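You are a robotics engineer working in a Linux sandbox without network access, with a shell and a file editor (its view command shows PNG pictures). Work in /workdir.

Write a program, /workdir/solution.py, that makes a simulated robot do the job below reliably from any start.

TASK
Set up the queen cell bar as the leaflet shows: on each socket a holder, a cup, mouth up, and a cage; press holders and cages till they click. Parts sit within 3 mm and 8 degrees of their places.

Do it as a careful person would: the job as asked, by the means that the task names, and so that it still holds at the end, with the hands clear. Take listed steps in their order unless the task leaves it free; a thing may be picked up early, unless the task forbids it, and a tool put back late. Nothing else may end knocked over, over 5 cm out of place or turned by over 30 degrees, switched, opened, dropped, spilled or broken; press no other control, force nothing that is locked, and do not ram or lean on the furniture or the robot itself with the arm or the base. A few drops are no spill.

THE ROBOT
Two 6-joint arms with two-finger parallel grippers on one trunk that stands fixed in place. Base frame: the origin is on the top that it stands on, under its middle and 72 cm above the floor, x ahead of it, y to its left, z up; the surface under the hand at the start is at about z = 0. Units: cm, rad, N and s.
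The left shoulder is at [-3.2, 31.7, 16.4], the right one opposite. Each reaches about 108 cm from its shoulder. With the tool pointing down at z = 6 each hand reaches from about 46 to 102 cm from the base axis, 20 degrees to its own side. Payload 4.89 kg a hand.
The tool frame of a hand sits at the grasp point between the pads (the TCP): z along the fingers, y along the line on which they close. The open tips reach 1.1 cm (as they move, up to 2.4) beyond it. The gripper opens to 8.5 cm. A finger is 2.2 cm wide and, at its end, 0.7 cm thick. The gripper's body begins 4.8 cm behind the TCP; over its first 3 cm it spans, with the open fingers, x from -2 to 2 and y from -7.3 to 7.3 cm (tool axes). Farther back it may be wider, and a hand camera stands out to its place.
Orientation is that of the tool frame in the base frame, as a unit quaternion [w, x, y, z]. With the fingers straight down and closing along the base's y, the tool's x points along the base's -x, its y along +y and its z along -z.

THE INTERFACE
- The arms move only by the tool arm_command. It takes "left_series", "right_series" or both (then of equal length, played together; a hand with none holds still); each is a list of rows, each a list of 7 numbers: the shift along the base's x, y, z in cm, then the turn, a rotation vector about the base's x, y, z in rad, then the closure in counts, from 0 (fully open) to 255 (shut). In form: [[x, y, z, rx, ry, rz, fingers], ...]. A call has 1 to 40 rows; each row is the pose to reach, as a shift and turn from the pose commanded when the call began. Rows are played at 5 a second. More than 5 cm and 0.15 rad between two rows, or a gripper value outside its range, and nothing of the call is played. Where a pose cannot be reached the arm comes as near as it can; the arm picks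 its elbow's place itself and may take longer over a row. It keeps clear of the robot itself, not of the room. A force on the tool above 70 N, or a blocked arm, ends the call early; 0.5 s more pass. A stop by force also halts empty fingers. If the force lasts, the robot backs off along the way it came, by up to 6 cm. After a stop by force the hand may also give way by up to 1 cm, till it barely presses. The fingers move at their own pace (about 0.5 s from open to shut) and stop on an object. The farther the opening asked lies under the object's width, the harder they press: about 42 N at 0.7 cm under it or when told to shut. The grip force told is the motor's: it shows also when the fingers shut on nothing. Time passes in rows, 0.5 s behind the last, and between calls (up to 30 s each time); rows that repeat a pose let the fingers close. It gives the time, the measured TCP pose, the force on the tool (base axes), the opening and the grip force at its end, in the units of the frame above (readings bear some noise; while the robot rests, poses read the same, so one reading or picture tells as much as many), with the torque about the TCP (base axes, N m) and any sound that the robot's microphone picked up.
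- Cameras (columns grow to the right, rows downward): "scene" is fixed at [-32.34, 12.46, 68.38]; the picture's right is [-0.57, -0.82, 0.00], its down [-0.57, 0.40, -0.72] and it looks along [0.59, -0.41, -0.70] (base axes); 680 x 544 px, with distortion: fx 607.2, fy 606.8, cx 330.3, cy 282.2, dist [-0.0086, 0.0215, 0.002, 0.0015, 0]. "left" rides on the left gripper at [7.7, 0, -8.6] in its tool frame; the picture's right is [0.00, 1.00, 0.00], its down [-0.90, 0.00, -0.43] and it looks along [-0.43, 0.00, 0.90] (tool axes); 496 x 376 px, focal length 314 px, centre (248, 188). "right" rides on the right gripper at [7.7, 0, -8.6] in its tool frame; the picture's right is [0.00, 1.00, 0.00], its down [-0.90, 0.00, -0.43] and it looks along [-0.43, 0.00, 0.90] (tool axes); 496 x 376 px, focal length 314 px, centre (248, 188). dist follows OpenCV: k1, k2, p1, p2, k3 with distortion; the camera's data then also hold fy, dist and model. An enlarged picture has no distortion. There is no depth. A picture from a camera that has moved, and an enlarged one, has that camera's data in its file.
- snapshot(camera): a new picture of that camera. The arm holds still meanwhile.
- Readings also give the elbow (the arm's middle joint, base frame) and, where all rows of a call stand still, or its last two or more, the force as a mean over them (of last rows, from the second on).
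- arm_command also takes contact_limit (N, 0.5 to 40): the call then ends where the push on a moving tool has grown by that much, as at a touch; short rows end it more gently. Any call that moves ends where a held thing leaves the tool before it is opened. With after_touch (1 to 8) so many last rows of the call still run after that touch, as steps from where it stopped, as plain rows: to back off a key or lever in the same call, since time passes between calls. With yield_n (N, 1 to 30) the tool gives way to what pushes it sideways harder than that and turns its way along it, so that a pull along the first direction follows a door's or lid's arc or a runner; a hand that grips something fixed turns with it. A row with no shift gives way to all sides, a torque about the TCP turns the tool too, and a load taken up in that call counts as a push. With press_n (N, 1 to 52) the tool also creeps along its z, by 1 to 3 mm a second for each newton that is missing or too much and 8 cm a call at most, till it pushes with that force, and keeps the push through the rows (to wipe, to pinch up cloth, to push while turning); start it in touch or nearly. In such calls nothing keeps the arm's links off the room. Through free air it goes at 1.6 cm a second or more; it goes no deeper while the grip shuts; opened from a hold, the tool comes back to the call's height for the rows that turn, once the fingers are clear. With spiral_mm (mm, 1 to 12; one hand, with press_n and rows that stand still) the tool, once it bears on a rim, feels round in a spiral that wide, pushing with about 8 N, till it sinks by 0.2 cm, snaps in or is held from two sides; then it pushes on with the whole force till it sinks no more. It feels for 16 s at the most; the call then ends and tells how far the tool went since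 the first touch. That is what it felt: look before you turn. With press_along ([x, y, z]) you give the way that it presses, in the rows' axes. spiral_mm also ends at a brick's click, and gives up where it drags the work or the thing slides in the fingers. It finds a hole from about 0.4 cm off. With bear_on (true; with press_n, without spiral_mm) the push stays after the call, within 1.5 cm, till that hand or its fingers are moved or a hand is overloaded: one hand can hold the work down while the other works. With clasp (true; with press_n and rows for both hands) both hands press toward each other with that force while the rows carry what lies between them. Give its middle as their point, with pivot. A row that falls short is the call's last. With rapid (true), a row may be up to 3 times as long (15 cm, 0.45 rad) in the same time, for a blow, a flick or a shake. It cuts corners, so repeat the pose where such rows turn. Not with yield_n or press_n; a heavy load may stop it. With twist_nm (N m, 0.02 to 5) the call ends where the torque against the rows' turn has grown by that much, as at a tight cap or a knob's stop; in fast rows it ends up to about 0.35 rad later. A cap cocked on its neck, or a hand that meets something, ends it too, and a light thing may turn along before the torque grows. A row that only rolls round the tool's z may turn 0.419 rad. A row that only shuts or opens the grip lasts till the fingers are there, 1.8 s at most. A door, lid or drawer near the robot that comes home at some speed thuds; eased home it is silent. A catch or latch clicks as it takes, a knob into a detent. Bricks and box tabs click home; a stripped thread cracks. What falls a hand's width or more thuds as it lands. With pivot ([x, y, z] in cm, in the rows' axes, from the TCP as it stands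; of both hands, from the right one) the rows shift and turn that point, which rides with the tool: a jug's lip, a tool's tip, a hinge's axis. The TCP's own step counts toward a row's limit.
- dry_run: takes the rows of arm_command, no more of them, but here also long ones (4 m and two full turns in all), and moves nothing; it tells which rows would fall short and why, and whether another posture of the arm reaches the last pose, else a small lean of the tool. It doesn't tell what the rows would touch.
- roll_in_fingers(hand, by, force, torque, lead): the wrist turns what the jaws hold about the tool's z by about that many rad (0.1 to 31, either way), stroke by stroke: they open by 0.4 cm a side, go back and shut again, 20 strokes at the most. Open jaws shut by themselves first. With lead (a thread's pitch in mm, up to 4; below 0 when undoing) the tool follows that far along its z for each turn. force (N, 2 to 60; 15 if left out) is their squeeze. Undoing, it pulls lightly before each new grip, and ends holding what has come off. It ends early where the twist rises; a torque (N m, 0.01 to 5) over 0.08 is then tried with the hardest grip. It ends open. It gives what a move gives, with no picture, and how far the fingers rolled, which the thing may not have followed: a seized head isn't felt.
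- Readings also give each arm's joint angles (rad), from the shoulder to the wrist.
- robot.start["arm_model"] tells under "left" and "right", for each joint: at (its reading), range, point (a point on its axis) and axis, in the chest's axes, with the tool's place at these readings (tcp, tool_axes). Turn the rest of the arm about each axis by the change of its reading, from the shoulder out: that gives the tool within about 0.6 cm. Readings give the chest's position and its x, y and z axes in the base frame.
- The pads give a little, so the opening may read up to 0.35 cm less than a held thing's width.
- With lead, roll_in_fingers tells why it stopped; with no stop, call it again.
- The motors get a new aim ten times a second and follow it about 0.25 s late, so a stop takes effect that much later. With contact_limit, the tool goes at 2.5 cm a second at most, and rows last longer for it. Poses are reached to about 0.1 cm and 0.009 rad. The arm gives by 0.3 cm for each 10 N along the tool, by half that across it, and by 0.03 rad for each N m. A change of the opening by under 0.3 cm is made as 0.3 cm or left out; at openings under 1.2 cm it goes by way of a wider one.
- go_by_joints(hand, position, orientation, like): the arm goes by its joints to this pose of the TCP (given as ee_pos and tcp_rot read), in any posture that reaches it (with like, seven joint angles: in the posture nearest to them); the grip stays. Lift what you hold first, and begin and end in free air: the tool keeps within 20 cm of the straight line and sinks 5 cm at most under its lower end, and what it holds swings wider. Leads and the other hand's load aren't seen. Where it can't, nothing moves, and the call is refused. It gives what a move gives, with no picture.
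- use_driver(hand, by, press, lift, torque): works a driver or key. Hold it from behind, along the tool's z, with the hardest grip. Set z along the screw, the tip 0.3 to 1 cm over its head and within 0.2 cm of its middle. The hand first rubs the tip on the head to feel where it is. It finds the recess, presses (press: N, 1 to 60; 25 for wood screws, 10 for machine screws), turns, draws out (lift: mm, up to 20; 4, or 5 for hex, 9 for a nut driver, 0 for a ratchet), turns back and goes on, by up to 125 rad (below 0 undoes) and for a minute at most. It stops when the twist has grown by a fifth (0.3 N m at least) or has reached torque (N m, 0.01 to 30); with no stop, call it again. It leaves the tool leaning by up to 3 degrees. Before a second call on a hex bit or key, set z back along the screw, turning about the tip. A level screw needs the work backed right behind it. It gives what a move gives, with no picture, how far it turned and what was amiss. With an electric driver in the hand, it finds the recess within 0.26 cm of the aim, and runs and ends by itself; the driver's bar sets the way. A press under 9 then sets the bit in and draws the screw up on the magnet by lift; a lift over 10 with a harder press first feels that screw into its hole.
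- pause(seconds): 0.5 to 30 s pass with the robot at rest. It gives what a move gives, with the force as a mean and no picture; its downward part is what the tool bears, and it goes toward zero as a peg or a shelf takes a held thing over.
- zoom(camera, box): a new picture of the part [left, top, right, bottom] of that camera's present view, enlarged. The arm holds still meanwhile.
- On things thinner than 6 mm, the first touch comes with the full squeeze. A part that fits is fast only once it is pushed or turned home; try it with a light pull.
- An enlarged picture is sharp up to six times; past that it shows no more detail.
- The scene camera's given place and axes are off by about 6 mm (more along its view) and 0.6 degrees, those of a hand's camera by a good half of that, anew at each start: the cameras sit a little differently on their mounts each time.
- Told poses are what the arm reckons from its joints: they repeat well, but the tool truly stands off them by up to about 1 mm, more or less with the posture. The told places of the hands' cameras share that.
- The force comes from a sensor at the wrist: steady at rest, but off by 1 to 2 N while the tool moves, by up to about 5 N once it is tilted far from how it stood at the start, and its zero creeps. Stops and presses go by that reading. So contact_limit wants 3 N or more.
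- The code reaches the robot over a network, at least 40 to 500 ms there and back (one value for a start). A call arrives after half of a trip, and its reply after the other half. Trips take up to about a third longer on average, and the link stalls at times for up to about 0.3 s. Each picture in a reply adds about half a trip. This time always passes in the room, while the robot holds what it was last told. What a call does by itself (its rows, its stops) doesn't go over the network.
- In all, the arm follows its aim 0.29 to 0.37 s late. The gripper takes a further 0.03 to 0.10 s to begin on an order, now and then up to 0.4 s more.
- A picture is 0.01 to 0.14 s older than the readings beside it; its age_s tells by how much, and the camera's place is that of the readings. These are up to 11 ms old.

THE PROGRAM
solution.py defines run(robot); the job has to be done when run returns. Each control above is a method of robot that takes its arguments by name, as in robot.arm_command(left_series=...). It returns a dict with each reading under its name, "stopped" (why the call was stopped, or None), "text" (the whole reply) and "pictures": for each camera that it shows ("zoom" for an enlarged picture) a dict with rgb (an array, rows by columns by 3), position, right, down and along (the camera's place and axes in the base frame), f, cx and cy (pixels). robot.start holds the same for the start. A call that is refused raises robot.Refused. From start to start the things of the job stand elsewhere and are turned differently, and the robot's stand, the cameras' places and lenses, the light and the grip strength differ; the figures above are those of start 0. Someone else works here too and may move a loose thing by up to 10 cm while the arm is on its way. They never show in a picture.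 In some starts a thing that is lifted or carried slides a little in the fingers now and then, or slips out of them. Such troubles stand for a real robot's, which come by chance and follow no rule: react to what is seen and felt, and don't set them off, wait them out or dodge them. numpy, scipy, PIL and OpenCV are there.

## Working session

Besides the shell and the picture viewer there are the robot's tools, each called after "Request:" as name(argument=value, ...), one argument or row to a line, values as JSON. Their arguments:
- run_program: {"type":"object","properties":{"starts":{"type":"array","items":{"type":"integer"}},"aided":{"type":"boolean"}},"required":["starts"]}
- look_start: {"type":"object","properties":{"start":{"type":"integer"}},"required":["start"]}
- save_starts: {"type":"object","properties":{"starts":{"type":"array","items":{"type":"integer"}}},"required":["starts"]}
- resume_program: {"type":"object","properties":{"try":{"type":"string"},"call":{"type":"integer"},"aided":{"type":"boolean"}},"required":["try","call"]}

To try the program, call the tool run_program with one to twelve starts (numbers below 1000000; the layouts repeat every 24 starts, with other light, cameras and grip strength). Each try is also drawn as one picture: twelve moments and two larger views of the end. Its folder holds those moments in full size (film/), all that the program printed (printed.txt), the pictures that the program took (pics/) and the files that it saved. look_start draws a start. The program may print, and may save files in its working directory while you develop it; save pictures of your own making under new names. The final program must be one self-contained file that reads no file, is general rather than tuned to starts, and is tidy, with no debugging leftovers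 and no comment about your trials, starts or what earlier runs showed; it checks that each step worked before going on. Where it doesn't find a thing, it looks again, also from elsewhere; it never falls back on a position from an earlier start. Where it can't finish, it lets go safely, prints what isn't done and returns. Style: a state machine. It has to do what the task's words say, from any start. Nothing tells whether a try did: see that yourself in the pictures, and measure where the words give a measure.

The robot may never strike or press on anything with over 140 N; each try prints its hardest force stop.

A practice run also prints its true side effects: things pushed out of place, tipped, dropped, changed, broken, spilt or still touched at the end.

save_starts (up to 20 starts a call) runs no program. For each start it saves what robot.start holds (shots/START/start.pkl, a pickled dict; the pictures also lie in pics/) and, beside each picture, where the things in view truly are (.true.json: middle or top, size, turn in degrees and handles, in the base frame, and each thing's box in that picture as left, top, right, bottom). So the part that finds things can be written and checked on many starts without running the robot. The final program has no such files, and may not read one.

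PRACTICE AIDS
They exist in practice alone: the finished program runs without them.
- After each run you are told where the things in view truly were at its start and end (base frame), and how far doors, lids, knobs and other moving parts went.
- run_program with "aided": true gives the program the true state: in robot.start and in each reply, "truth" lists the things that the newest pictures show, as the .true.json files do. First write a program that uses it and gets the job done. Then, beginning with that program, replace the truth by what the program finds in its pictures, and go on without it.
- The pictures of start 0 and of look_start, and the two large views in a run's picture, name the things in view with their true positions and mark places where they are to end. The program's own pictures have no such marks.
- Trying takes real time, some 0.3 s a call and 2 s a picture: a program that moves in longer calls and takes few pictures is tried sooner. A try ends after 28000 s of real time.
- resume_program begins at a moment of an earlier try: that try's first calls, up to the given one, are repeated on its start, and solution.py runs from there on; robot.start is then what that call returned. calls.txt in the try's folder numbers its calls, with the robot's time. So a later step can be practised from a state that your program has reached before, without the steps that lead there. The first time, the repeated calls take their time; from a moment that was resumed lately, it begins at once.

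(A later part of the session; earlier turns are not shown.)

```bash
cd /workdir && cat src/00_head.py src/10_room.py src/20_plan.py
```

```text
"""Sets up a queen cell bar: a holder on every socket, then the cups, then the cages.

The hand cameras find the things by their colours and measure them by fitting
their outlines. A model of the arms and the bench picks a hand, a grip and a
clear way for each part. A state machine (class Job) runs and checks the steps.
Lengths are in cm, angles in rad, forces in N; a pose is a 4 x 4 matrix.
"""
from copy import copy
from dataclasses import dataclass, replace
from enum import Enum, auto

import cv2
import numpy as np
from scipy.optimize import least_squares
from scipy.spatial.transform import Rotation

UP = np.array([0.0, 0.0, 1.0])


# ------------------------------------------------------------------ the things

@dataclass(frozen=True)
class Kind:
    """A kind of part: a tube whose axis points up once it is mounted."""
    name: str
    radius: float
    length: float
    bore: float     # radius of its mouth
    bevel: float    # of the edge at its lower end
    seat: float     # height of its lower end when it is home
    entry: float    # ... when it comes level with what is on the socket
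    caught: float   # ... when that guides it
    bare: float     # length of its lower end that the fingers have to leave free
    squeeze: float  # how far under its width the fingers are told to close
    press: float    # hardest push that the grip passes on; zero if it doesn't click


HOLDER = Kind("holder", radius=0.9, length=2.0, bore=0.615, bevel=0.0,
              seat=3.7, entry=4.5, caught=4.7, bare=0.55, squeeze=0.8, press=10.0)
CUP = Kind("cup", radius=0.6, length=1.6, bore=0.475, bevel=0.13,
           seat=5.0, entry=5.7, caught=5.4, bare=0.7, squeeze=0.3, press=0.0)
CAGE = Kind("cage", radius=1.35, length=6.6, bore=1.1, bevel=0.0,
            seat=2.9, entry=6.6, caught=5.56, bare=2.2, squeeze=0.8, press=36.0)
STEPS = (HOLDER, CUP, CAGE)
HOLDER_CHAMFER = 0.13
MOST_FAILURES = 6  # with one part, before it is left

SOCKETS = (-9.0, -3.0, 3.0, 9.0)  # along the bar, from its middle
BAR_HALF_LENGTH, BAR_HALF_WIDTH, BAR_TOP = 17.0, 1.4, 2.6
PLATE_HALF_LENGTH, PLATE_TOP, PEG_TOP = 1.59, 2.88, 4.5
CRADLE = (17.6, 4.0, 1.2)  # half length, half width, height
BAR_BLOCKS = (  # middle along the bar, half length, half width, height
    (0.0, *CRADLE), (0.0, BAR_HALF_LENGTH, BAR_HALF_WIDTH, PLATE_TOP),
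    (-12.8, 1.9, 2.5, 3.0), (12.8, 1.9, 2.5, 3.0),
    (-14.4, 0.5, 1.4, 7.2), (14.4, 0.5, 1.4, 7.2))
BENCH = (-66.0, -38.0), (66.0, 50.0)  # the bench that the cradle is screwed to, in the bar's frame
BENCH_BORDER = 3.5                    # which is as yellow as a cage
WALL_BEHIND_BAR = 50.0
LEAFLET_HALF_WIDTH, LEAFLET_DEPTH, LEAFLET_HEIGHT = 21.0, 19.3, 26.5
LEAFLET_SLOPE = np.radians(62)


@dataclass(eq=False)
class Part:
    """A part: its middle and its axis, which points to the end that goes on top."""
    kind: Kind
    centre: np.ndarray
    axis: np.ndarray
    known: bool = False  # whether it has been seen which end is which
    looks: int = 0       # how often that has been tried
    failures: float = 0

    def along(self, height):
        """The point of the axis that lies so far from the lower end."""
        return self.centre + np.multiply.outer(height - self.kind.length / 2, self.axis)

    def ring(self, height, radius, angles, toward=(0.48, 0.6, 0.64)):
        """Points around the axis; the angles count from the side that faces the given way."""
        side = unit(np.cross(self.axis, toward))
        return self.along(height) + radius * swing(np.cross(side, self.axis), side, angles)

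    def hull(self, margin=0.0):
        return np.vstack([self.ring(height, self.kind.radius + margin, circle(16))
                          for height in (-margin, self.kind.length + margin)])

    def moved(self, pose):
        return replace(self, centre=place(pose, self.centre), axis=pose[:3, :3] @ self.axis)

    def span(self, jaws=(0.0, 1.0, 0.0)):
        """Its width between jaws that close along this line."""
        return self.kind.length if abs(self.axis @ jaws) > 0.7 else 2 * self.kind.radius

    @property
    def lying(self):
        return abs(self.axis[2]) < 0.7

    @property
    def in_doubt(self):
        return not self.known and self.looks < 3


# -------------------------------------------------------------------- geometry

def norm(vectors):
    return np.sqrt(dot(vectors, vectors))


def dot(a, b):
    return np.einsum("...i,...i->...", a, b)


def unit(vectors):
    return vectors / np.maximum(norm(vectors), 1e-9)[..., None]


def level(yaw):
    """The level unit vector with this bearing."""
    return np.stack([np.cos(yaw), np.sin(yaw), np.zeros_like(yaw)], -1)


def bearing(vector):
    return np.arctan2(vector[..., 1], vector[..., 0])


def swing(first, second, angle):
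    """The vector that has turned by this angle from the first toward the second."""
    angle = np.asarray(angle)[..., None]
    return np.cos(angle) * first + np.sin(angle) * second


def make_pose(axes, position):
    shape = np.broadcast_shapes(np.shape(axes)[:-2], np.shape(position)[:-1])
    pose = np.tile(np.eye(4), shape + (1, 1))
    pose[..., :3, :3], pose[..., :3, 3] = axes, position
    return pose


def flat_pose(x, y, yaw):
    return make_pose(Rotation.from_rotvec(yaw * UP).as_matrix(), [x, y, 0.0])


def small_pose(shift_and_turn):
    return make_pose(Rotation.from_rotvec(shift_and_turn[3:]).as_matrix(), shift_and_turn[:3])


def shifted(pose, shift):
    return make_pose(pose[..., :3, :3], pose[..., :3, 3] + shift)


def place(pose, points):
    """Points that are given in the frame of a pose, in the frame around it."""
    return np.asarray(points) @ pose[:3, :3].T + pose[:3, 3]


def local(pose, points):
    return (points - pose[:3, 3]) @ pose[:3, :3]


def difference(poses, origin):
    """Shifts and rotation vectors that lead from the origin to the poses."""
    turn = Rotation.from_matrix(poses[..., :3, :3] @ origin[:3, :3].T).as_rotvec()
    return np.concatenate([poses[..., :3, 3] - origin[:3, 3], turn], -1)


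def tool_axes(yaw, tilt):
    """A tool whose jaws close level. Its camera is on the side of the bearing
    yaw, and the fingers swing from straight down toward that side by tilt."""
    side = level(np.asarray(yaw, float))
    x, z = swing(side, UP, tilt), swing(-UP, side, tilt)
    return np.stack([x, np.cross(z, x), z], -1)


def circle(count):
    return np.linspace(0, 2 * np.pi, count, endpoint=False)


def grid(*values):
    """Every combination of the values, one in each row."""
    return np.stack(np.meshgrid(*values, indexing="ij"), -1).reshape(-1, len(values)).astype(float)


# ------------------------------------------------------- the arms and the room

UPPER_ARM, FOREARM, SIDE_OFFSET, WRIST_LINK, WRIST_TO_TCP = 42.5, 39.2, 13.4, 10.0, 24.2
PAD_HALF_WIDTH, PAD_TIP, PAD_LENGTH = 1.1, 2.42, 3.75
FULL_OPENING = 8.52
LEAST_CARE = 0.15   # share of the margins that is kept where there is no other way
TRAVEL_FLOOR = 3.0  # on their way the hands stay above whatever lies about
LEVERS = np.array([70.0, 70.0, 50.0, 28.0, 26.0, 10.0])  # cm that a rad of each joint moves the hand


class Arm:
    """Kinematics of an arm, for the posture with the elbow up and the wrist ahead."""

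    def __init__(self, name, start):
        model = start["arm_model"][name]
        self.name, self.side = name, 1.0 if name == "left" else -1.0
        self.base = np.add(model["point"][0], start["chest position"])
        self.limits = np.delete(model["range"], 2, 0) + [0.08, -0.08]
        self.limits[2, 0] = 0.35
        self.limits[4] = 0.35, np.pi - 0.35
        self.joints = np.delete(start[name + "_joint angles"], 2)
        self.shunned = np.zeros((0, 6))  # postures in which something has failed

    def shun(self, pose):
        self.shunned = np.vstack([self.shunned, np.nan_to_num(self.solve(pose))])[-12:]

    def from_shunned(self, joints):
        return norm((joints[..., None, :] - self.shunned) * LEVERS)

    def skeleton(self, joints):
        """Inward direction, elbow, forearm's end, wrist direction and tool pose."""
        turn, lift, bend, pitch, lean, roll = np.moveaxis(joints, -1, 0)
        ahead = level(-self.side * turn)
        inward = self.side * np.cross(ahead, UP)
        elbow = self.base + UPPER_ARM * swing(UP, ahead, lift)
        end = elbow + FOREARM * swing(UP, ahead, lift + bend)
        link = swing(ahead, -UP, lift + bend - pitch)
        z = swing(inward, swing(-UP, -ahead, lift + bend - pitch), lean)
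        x = swing(-link, self.side * np.cross(z, link), roll)
        tcp = end + SIDE_OFFSET * inward + WRIST_LINK * link + WRIST_TO_TCP * z
        return inward, elbow, end, link, make_pose(np.stack([x, np.cross(z, x), z], -1), tcp)

    def forward(self, joints):
        return self.skeleton(joints)[-1]

    def solve(self, poses):
        """Joint angles for tool poses; NaN where a pose is out of reach."""
        x, z = poses[..., :3, 0], poses[..., :3, 2]
        wrist = poses[..., :3, 3] - WRIST_TO_TCP * z - self.base
        with np.errstate(invalid="ignore"):
            heading = bearing(wrist) + self.side * np.arcsin(SIDE_OFFSET / norm(wrist[..., :2]))
            ahead = level(heading)
            lean = np.arccos(self.side * dot(z, np.cross(ahead, UP)))
            droop = np.arctan2(-dot(z, ahead), -z[..., 2])
            link = swing(ahead, -UP, droop)
            end = wrist - WRIST_LINK * link
            out, high = dot(end, ahead), end[..., 2]
            bend = np.arccos((out ** 2 + high ** 2 - UPPER_ARM ** 2 - FOREARM ** 2)
                             / (2 * UPPER_ARM * FOREARM))
        lift = np.arctan2(out, high) - np.arctan2(FOREARM * np.sin(bend),
                                                  UPPER_ARM + FOREARM * np.cos(bend))
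        roll = np.arctan2(self.side * dot(x, np.cross(z, link)), -dot(x, link))
        joints = np.stack([-self.side * heading, lift, bend, lift + bend - droop, lean, roll], -1)
        allowed = ((joints > self.limits[:, 0]) & (joints < self.limits[:, 1])).all(-1)
        return np.where(allowed[..., None], joints, np.nan)

    def limbs(self, joints):
        """Capsules (end, end, radius): shoulder, upper arm, elbow, forearm, three wrist joints."""
        inward, elbow, end, link, tool = self.skeleton(joints)
        side, wrist = SIDE_OFFSET * inward, end + SIDE_OFFSET * inward + WRIST_LINK * link
        return [(self.base + 0 * inward, self.base + 16 * inward, 6.6),
                (self.base + side, elbow + side, 5.2),
                (elbow - inward, elbow + 16 * inward, 6.8),
                (elbow, end, 4.6),
                (end - 3 * inward, end + side, 4.6),
                (end + side - 3.5 * link, wrist, 4.6),
                (wrist - 3.5 * tool[..., :3, 2], wrist + 9 * tool[..., :3, 2], 4.4)]


def pad_tip(opening):
    """How far the pads reach beyond the TCP."""
    return PAD_TIP - 0.1 * (opening / 2 - 0.6) ** 2


def hand_balls(opening):
    """Balls (x, y, z, radius in the tool frame) that fill the gripper and its camera."""
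    half, tip = opening / 2, pad_tip(opening)
    finger = [(x, half + 0.35, tip - back, 0.35)
              for x in (-0.75, 0.0, 0.75) for back in (0.35, 1.1, 1.9, 2.8)]
    finger += [(0.0, half + 0.75, tip - back, 0.65) for back in (1.15, 2.1, 3.1)]
    finger += [(x, y, z, 0.9) for x in (-0.7, 0.7) for y, z in (
        (half + 0.9, tip - 4.3), (half + 2.4, tip - 5.0), (half / 2 + 4.3, tip - 7.2),
        (6.1, tip - 9.4))]
    finger += [(0.0, half / 2 + 0.8, -4.6, 1.9), (0.0, 2.2, -7.6, 2.2), (0.0, 2.8, -10.8, 1.3),
               (2.4, 1.4, -10.8, 1.3), (-4.3, 0.9, -9.3, 1.5), (-4.3, 0.9, -11.0, 1.5)]
    middle = [(0.0, 0.0, -12.6, 4.0), (5.5, 0.0, -11.3, 1.2), (8.3, 0.0, -9.85, 2.2)]
    return np.vstack([finger, np.multiply(finger, (1, -1, 1, 1)), middle])


def part_balls(part):
    inset = min(part.kind.radius, part.kind.length / 2)
    centres = part.along(np.linspace(inset, part.kind.length - inset, 4))
    return np.column_stack([centres, np.full(4, 1.2 * part.kind.radius)])


def to_capsule(points, start, end, radius):
    start = np.asarray(start)[..., None, :]
    span = np.asarray(end)[..., None, :] - start
    share = np.clip(dot(points - start, span) / dot(span, span), 0, 1)
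    return norm(points - start - share[..., None] * span) - radius


def to_corner(*excesses):
    """Distance to a body, from how far a point is beyond each of its square-set faces."""
    excess = np.stack(np.broadcast_arrays(*excesses), -1)
    return norm(np.maximum(excess, 0)) + np.minimum(excess.max(-1), 0)


def to_column(points, foot, radius, height):
    return to_corner(norm(points[..., :2] - foot[:2]) - radius, points[..., 2] - height)


def to_part(points, part):
    offset = points - part.centre
    height = offset @ part.axis
    return to_corner(norm(offset - height[..., None] * part.axis) - part.kind.radius,
                     abs(height) - part.kind.length / 2)


def overlap(part, other):
    return to_part(part_balls(part)[:, :3], other).min() < 0.3


def stopovers(arm, ends):
    """Yields postures that a way between two ends may lead through, the likeliest first."""
    chance, poses = np.random.default_rng(0), arm.forward(ends)
    yield ends[1]
    for rise in (4, 9, 16, 28):
        yield from arm.solve(shifted(poses, rise * UP))
    for spread in np.linspace(0.2, 0.9, 90):
        shift = chance.uniform(3, 16) * (UP + chance.normal(0, 0.7, 3))
        yield from arm.solve(shifted(poses, shift))
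        between = ends[0] + chance.random(6) * (ends[1] - ends[0]) - (0, spread / 2, 0, 0, 0, 0)
        yield np.clip(between + chance.normal(0, spread, 6), *arm.limits.T)


class Room:
    """What is known of the bench, and how much room it leaves the arms."""

    def __init__(self, arms):
        self.arms = arms
        self.bar = None      # pose: x along the bar, y toward the wall
        self.leaflet = None  # pose: the middle of its lower edge, y toward its back
        self.bulky = []      # (foot, radius, height) of other things on the bench
        self.care = 1.0      # the share of the usual margins that is kept
        self.loose = []
        self.mounted = [0] * len(SOCKETS)  # how many parts each socket has
        self.unfinished = set()            # sockets with one more part, which isn't home

    def socket(self, index, height=0.0):
        return place(self.bar, [SOCKETS[index], 0.0, height])

    def around_socket(self, index):
        return place(self.bar, grid(SOCKETS[index] + np.array([-4.8, 4.8]), (-1.8, 1.8), [BAR_TOP]))

    def sockets_for(self, kind):
        return [index for index, count in enumerate(self.mounted)
                if count == STEPS.index(kind) and index not in self.unfinished]

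    def seated(self, index, kind):
        return Part(kind, self.socket(index, kind.seat + kind.length / 2), UP, known=True)

    def mounted_parts(self):
        return [self.seated(index, kind) for index, count in enumerate(self.mounted)
< truncated lines 357-470 >
...l, as closely spaced joint angles, or None."""
        def room_at(joints):
            return self.clearance(arm, joints, opening, held, floor=TRAVEL_FLOOR)

        def stretch(start, end):
            return np.linspace(start, end, int(norm((end - start) * LEVERS) / 1.2) + 2)

        def is_clear(way):
            need = (room_at_ends - 0.25 + 0.08 * norm((way[:, None] - ends) * LEVERS)).min(1)
            return (arm.from_shunned(way) >= keep_off).all() and all(
                (room_at(way[::step]) >= np.minimum(need[::step], 1.5)).all() for step in (6, 1))

        def extended(tree, stop):
            nearest = sorted(tree, key=lambda path: norm((path[-1] - stop) * LEVERS))[:3]
            return next((path + [stop] for path in sorted(nearest, key=len)
                         if is_clear(stretch(path[-1], stop))), None)

        ends = np.array([arm.joints, goal])
        room_at_ends = np.clip(room_at(ends), -2.0, 0.7)
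        keep_off = np.minimum(arm.from_shunned(ends).min(0), 3.0) - 0.05
        trees = [[[end]] for end in ends]
        for stop in stopovers(arm, ends):
            if is_clear(stop[None]):
                paths = [extended(tree, stop) for tree in trees]
                if all(paths):
                    stops = paths[0] + paths[1][-2::-1]
                    return np.vstack([stretch(a, b) for a, b in zip(stops, stops[1:])])
                for tree, path in zip(trees, paths):
                    tree += [path] if path else []
        return None


# ------------------------------------------------------------- choosing a grip

HOVER = 5.0          # the hand looks at a part from so far before its grip
OVER_SOCKET = 1.0    # and at a socket with the part so far above what is on it
LEANS = np.radians([-58, 46])  # how the tool may be tilted while it mounts a part
LYING_TILTS = np.radians([-30, -15, 0, 15, 33, 39, 45, 51, 57, 62])  # ... and while it takes one
STANDING_TILTS = np.radians([-36, -27, -18, -9, 0, 12, 25, 35, 45])
STEEP = np.radians(-30)  # a standing part that is taken with this tilt can be laid down


@dataclass
class Grip:
    """A way to take a loose part, and where the part then goes."""
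    arm: Arm
    part: Part
    pose: np.ndarray = None
    approach: np.ndarray = None  # from the grip to the pose that the hand comes from
    opening: float = FULL_OPENING
    cost: float = 0.0
    socket: int = None           # None: the part is put down again, for a better grip
    target: np.ndarray = None


def pad_cover(part, poses):
    """Where along a part's axis the pads begin, and how much of it they cover."""
    heights = np.linspace(0, part.kind.length, 67)
    points = (part.along(heights) - poses[:, None, :3, 3]) @ poses[:, :3, :3]
    inside = ((abs(points[..., 0]) < PAD_HALF_WIDTH) & (points[..., 2] < PAD_TIP)
              & (points[..., 2] > PAD_TIP - PAD_LENGTH))
    return heights[inside.argmax(1)], inside.sum(1) * heights[1]


def under_tcp(axes, opening):
    """How far the pads reach below the TCP."""
    return PAD_HALF_WIDTH * abs(axes[:, 2, 0]) - pad_tip(opening) * axes[:, 2, 2]


def grip_poses(part, turn=0.0):
    """Tool poses that have the part between the pads; their tilts; which hold it by a pad's edge.

    For a lying part, turn is the angle between its axis and the pads' faces.
    """
    kind = part.kind
    if part.lying:
        heading = bearing(part.axis) + turn
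        span = part.span(level(heading + np.pi / 2))
        stations = (kind.length / 2 - 0.2 if span < kind.length else 0.8) * np.linspace(-1, 1, 11)
        yaw, tilt, station = grid([heading, heading + np.pi], LYING_TILTS, stations).T
        axes = tool_axes(yaw, tilt)
        position = (part.centre + station[:, None] * level(heading)
                    - (pad_tip(span) - 0.45) * axes[..., 2]
                    + np.clip(tilt, -0.6, 0.6)[:, None] * axes[..., 0])
        position[:, 2] = part.centre[2] - kind.radius + 0.22 + under_tcp(axes, span)
        return make_pose(axes, position), tilt, abs(station) / stations[-1] * bool(turn)
    yaw, tilt, edge = grid(circle(24), STANDING_TILTS, [0, -1, 1]).T
    axes = tool_axes(yaw, tilt)
    crossing = np.where(edge, 0.6 * edge, -np.clip(1.45 * tilt, -1.05, 1.05))
    height = max(kind.bare, kind.length - 2.8) + 0.05 + 0.1 * abs(tilt) - kind.length / 2
    position = (part.centre + height[:, None] * UP
                - crossing[:, None] * axes[..., 0] - PAD_TIP * axes[..., 2])
    return make_pose(axes, position), tilt, abs(edge)


def lean_of(axis):
    """The tilt at which a tool holds upright a part that has this axis in its frame."""
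    return np.arctan2(axis[..., 0], -axis[..., 2])


def tightness(clearance):
    """A cost that grows as room runs out."""
    return np.where(clearance > 0, 1.2 * np.maximum(1.5 - clearance, 0) ** 2, np.inf)


def travel(arm, joints, start=None):
    start = arm.joints if start is None else start
    return np.nan_to_num(abs(joints - start).max(-1), nan=np.inf, posinf=np.inf)


def reluctance(arm, joints):
    """A cost for postures like those in which something has failed."""
    return np.nan_to_num(2.5 * np.exp(-(arm.from_shunned(joints) / 7.0) ** 2).sum(-1))


def clear_grips(room, arm, part, poses, costs):
    """The best of these poses that the arm has room for, as grips, the cheapest first."""
    grips = []
    joints = arm.solve(poses)
    costs = costs + 0.2 * travel(arm, joints) + reluctance(arm, joints)
    for batch in np.array_split(np.argsort(costs), len(costs) // 40 + 1):
        if not len(batch) or any(grip.cost + 1.0 < costs[batch[0]] for grip in grips):
            break
        for slack, extra in ((1.5, 0.0), (0.9, 1.0), (0.55, 2.5)):
            opening = part.span(poses[0, :3, 1]) + slack
            free = batch[room.clearance(arm, joints[batch], opening, skip=part) > 0]
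            for backward in (0.0, 1.0):
                approach = UP - backward * poses[free, :3, 2]
                approach *= HOVER / approach[:, 2:]
                gaps = [room.clearance(arm, arm.solve(shifted(poses[free], share * approach)),
                                       opening, skip=part) for share in (0.0, 0.4, 1.0)]
                totals = costs[free] + extra + 0.3 * backward + tightness(np.min(gaps, 0))
                grips += [Grip(arm, part, pose, way, opening, total)
                          for pose, way, total in zip(poses[free], approach, totals) if total < np.inf]
    return sorted(grips, key=lambda grip: grip.cost)


def holding_poses(held, axes, point):
    """Tool poses with these axes that bring the held part's lower end to the point."""
    return make_pose(axes, point - axes @ held.along(0.0))


def best_mounting(room, arm, held, sockets, start=None):
    """Cost, socket and tool pose of the best way to mount a held part."""
    kind = held.kind
    turns = np.radians([0, -15, 15, -30, 30, -45, 45])
    side, turn = grid([-np.pi / 2, np.pi / 2], turns).T
    axes = tool_axes(bearing(room.bar[:3, 0]) + side + turn, lean_of(held.axis) + 0 * turn)
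    best = np.inf, None, None
    for socket in sockets:
        poses = holding_poses(held, axes, room.socket(socket, kind.seat))
        rises = (-0.3, kind.entry - kind.seat + OVER_SOCKET, HOVER + 1.0)
        joints = [arm.solve(shifted(poses, rise * UP)) for rise in rises]
        gap = room.clearance(arm, np.vstack(joints), 2 * kind.radius + 1.0, skip=socket)
        cost = (tightness(gap.reshape(3, -1).min(0)) + 1.5 * abs(turn)
                + 0.2 * travel(arm, joints[0], start) + reluctance(arm, joints[1]))
        if cost.min() < best[0] - 0.5:
            best = cost.min(), socket, poses[cost.argmin()]
    return best


def direct_grip(room, arm, part, sockets):
    """The best grip in which this arm can take the part straight to a socket, or None."""
    if part.lying and not part.known:
        return None
    kind = part.kind
    poses, _, by_edge = grip_poses(part)
    begin, cover = pad_cover(part, poses)
    lean = lean_of(part.axis @ poses[:, :3, :3])
    wanted = min(kind.length - kind.bare - 0.1, 2.1)
    usable = ((lean > LEANS[0]) & (lean < LEANS[1])
              & (begin > kind.bare - 0.1) & (cover > 0.7 * wanted))
    if not part.lying:
        costs = 3.0 * abs(lean) + 1.0 * np.maximum(lean, 0)
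    elif kind is CAGE:
        costs = 3.0 * abs(lean + np.pi / 4) + 0.5 * abs(begin - kind.length / 2)
    else:
        costs = 6.0 * abs(lean) + 3.0 * abs(begin - kind.bare - 0.1)
    best, tried = None, {}
    for grip in clear_grips(room, arm, part, poses[usable], (costs + 1.5 * by_edge)[usable]):
        if best is not None and grip.cost + 0.3 > best.cost or len(tried) > 8:
            break
        held = part.moved(np.linalg.inv(grip.pose))
        key = round(float(lean_of(held.axis)), 2)
        if key not in tried:
            tried[key] = cost, socket, target = best_mounting(room, arm, held, sockets, arm.solve(grip.pose))
            if socket is not None and (best is None or grip.cost + cost < best.cost):
                best = replace(grip, cost=grip.cost + cost, socket=socket, target=target)
    return best


def resting_poses(held, axes, spot):
    """Tool poses with these axes that put the held part down on the bench at the spot."""
    centre, axis = axes @ held.centre, axes @ held.axis
    slope = np.minimum(abs(axis[:, 2]), 1.0)
    under_part = held.kind.length / 2 * slope + held.kind.radius * np.sqrt(1 - slope ** 2) - centre[:, 2]
    position = spot - centre
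    position[:, 2] = np.maximum(under_part + 0.03, under_tcp(axes, held.span()) + 0.2)
    return make_pose(axes, position)


def resting_places(room, arm, held, tilt, near):
    """Yields tool poses that put a held part down in the open, the nearest first."""
    spots = place(room.bar, grid(np.arange(-30, 31, 6), np.arange(-20, 21, 4), [0]))
    space = np.minimum(room.to_work(spots + UP), room.to_furniture(spots + UP) - 3.0)
    order = np.argsort(norm(spots - near) - 4.0 * np.minimum(space, 8.0))
    yaws = circle(12)
    for spot in spots[order[space[order] > 4.5]][:14]:
        poses = resting_poses(held, tool_axes(yaws, tilt + 0 * yaws), spot)
        joints = [arm.solve(shifted(poses, rise * UP)) for rise in (0.0, HOVER)]
        gap = room.clearance(arm, np.vstack(joints), held.span() + 1.5)
        yield from poses[(gap.reshape(2, -1).min(0) > 0.3) & (reluctance(arm, joints[1]) < 1.0)]


def relay_grip(room, arm, part, sockets):
    """A grip and a place to put the part down such that it can be mounted from there, or None."""
    overturned = not part.lying and part.axis[2] < 0
    grips = []
    skews = (0.0, -0.4, 0.4) if room.care < 1 and part.kind is not CAGE else (0.0,)
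    for by_ends, skew in grid((0, 1), skews) if part.lying else [(0, 0)]:
        poses, tilts, by_edge = grip_poses(part, by_ends * np.pi / 2 + skew)
        begin, cover = pad_cover(part, poses)
        usable = cover > min(0.35 * part.kind.length, 1.4)
        costs = (2.0 * abs(tilts) + 1.5 * (by_edge + by_ends) + 5.0 * abs(skew)
                 + 0.5 * abs(begin + cover / 2 - part.kind.length / 2)
                 + 15.0 * overturned * (tilts > STEEP))
        grips += clear_grips(room, arm, part, poses[usable], costs[usable])
    if not grips:
        return None
    grip = min(grips, key=lambda each: each.cost)
    held = replace(part.moved(np.linalg.inv(grip.pose)), known=True)
    tilt = lean_of(grip.pose[2, :3])
    later = copy(room)
    later.loose, later.care = [each for each in room.loose if each is not part], 1.0
    if overturned and tilt > STEEP:
        target = next(resting_places(later, arm, held, tilt, part.centre), None)
        return None if target is None else replace(grip, target=target)
    plans = []
    places = resting_places(later, arm, held, tilt + overturned * np.pi / 2, part.centre)
    for count, target in enumerate(places):
        for taker in room.arms if count > 20 else [arm]:
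            sequel = with_other_at_rest(later, taker, direct_grip, held.moved(target), sockets)
            if sequel is not None:
                plans.append(replace(grip, cost=grip.cost + sequel.cost, target=target))
        if plans and count >= 11 or count > 60:
            break
    return min(plans, key=lambda plan: plan.cost, default=None)


def best_grip(room, working_arm, parts, sockets):
    """The grip to go on with: straight to a socket, else to a better place, else to make room."""
    neighbours = [other for other in room.loose if other not in parts and other.failures < 3
                  and any(to_part(part.centre, other) < 6.0 for part in parts)]
    tight = copy(room)
    tight.care = LEAST_CARE
    for where, planner, choice in ((room, direct_grip, parts), (room, relay_grip, parts),
                                   (room, relay_grip, neighbours), (tight, relay_grip, parts)):
        grips = [with_other_at_rest(where, arm, planner, part, sockets)
                 for part in choice for arm in room.arms]
        if any(grips):
            return min(filter(None, grips), key=lambda grip: (
                grip.cost + 2.0 * grip.part.failures + 1.0 * (grip.arm is not working_arm)))
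    return None


def rest_posture(room, arm):
    """Raised, and turned outward as far as the wall allows, so that the shoulder is out of the way."""
    turns = np.arange(0.7, -2.65, -0.05)
    postures = np.array([(turn, -0.2, 0.95, 0.75, np.pi / 2, 0.0) for turn in turns])
    if room.bar is None:
        return np.r_[arm.joints[0], postures[0, 1:]]
    _, _, end, link, _ = arm.skeleton(postures)
    free = local(room.bar, end + WRIST_LINK * link)[:, 1] < WALL_BEHIND_BAR - 10.0
    return postures[-1 if free.all() else max(free.argmin() - 1, 0)]


def with_other_at_rest(room, arm, planner, *arguments):
    """Plans for an arm as if the other one had already made way."""
    other = room.other(arm)
    joints, other.joints = other.joints, rest_posture(room, other)
    try:
        return planner(room, arm, *arguments)
    finally:
        other.joints = joints


def viewing_posture(room, arm, mount, target, distance, directions, tolerance):
    """Cost and joint angles of a view of the target from about one of these directions."""
    yaw, tilt = grid(circle(24), np.radians(np.arange(-30, 76, 10))).T
    axes = tool_axes(yaw, tilt)
    poses = make_pose(axes, target - axes @ place(mount, (0.0, -0.12 * distance, distance)))
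    eyes, joints = (poses @ mount)[:, :3, 3], arm.solve(poses)
    off = np.arccos(np.minimum(unit(eyes - target) @ np.transpose(directions), 1)).min(1) / tolerance
    usable = (off < 1) & room.in_sight(eyes, target, arm, joints)
    if not usable.any():
        return np.inf, None
    gap = np.minimum(*(room.clearance(arm, joints[usable], opening, floor=TRAVEL_FLOOR)
                       for opening in (2.0, FULL_OPENING)))
    cost = tightness(gap - 0.5) + travel(arm, joints[usable]) + reluctance(arm, joints[usable]) + 1.5 * off[usable]
    return cost.min(), joints[usable][cost.argmin()]
```

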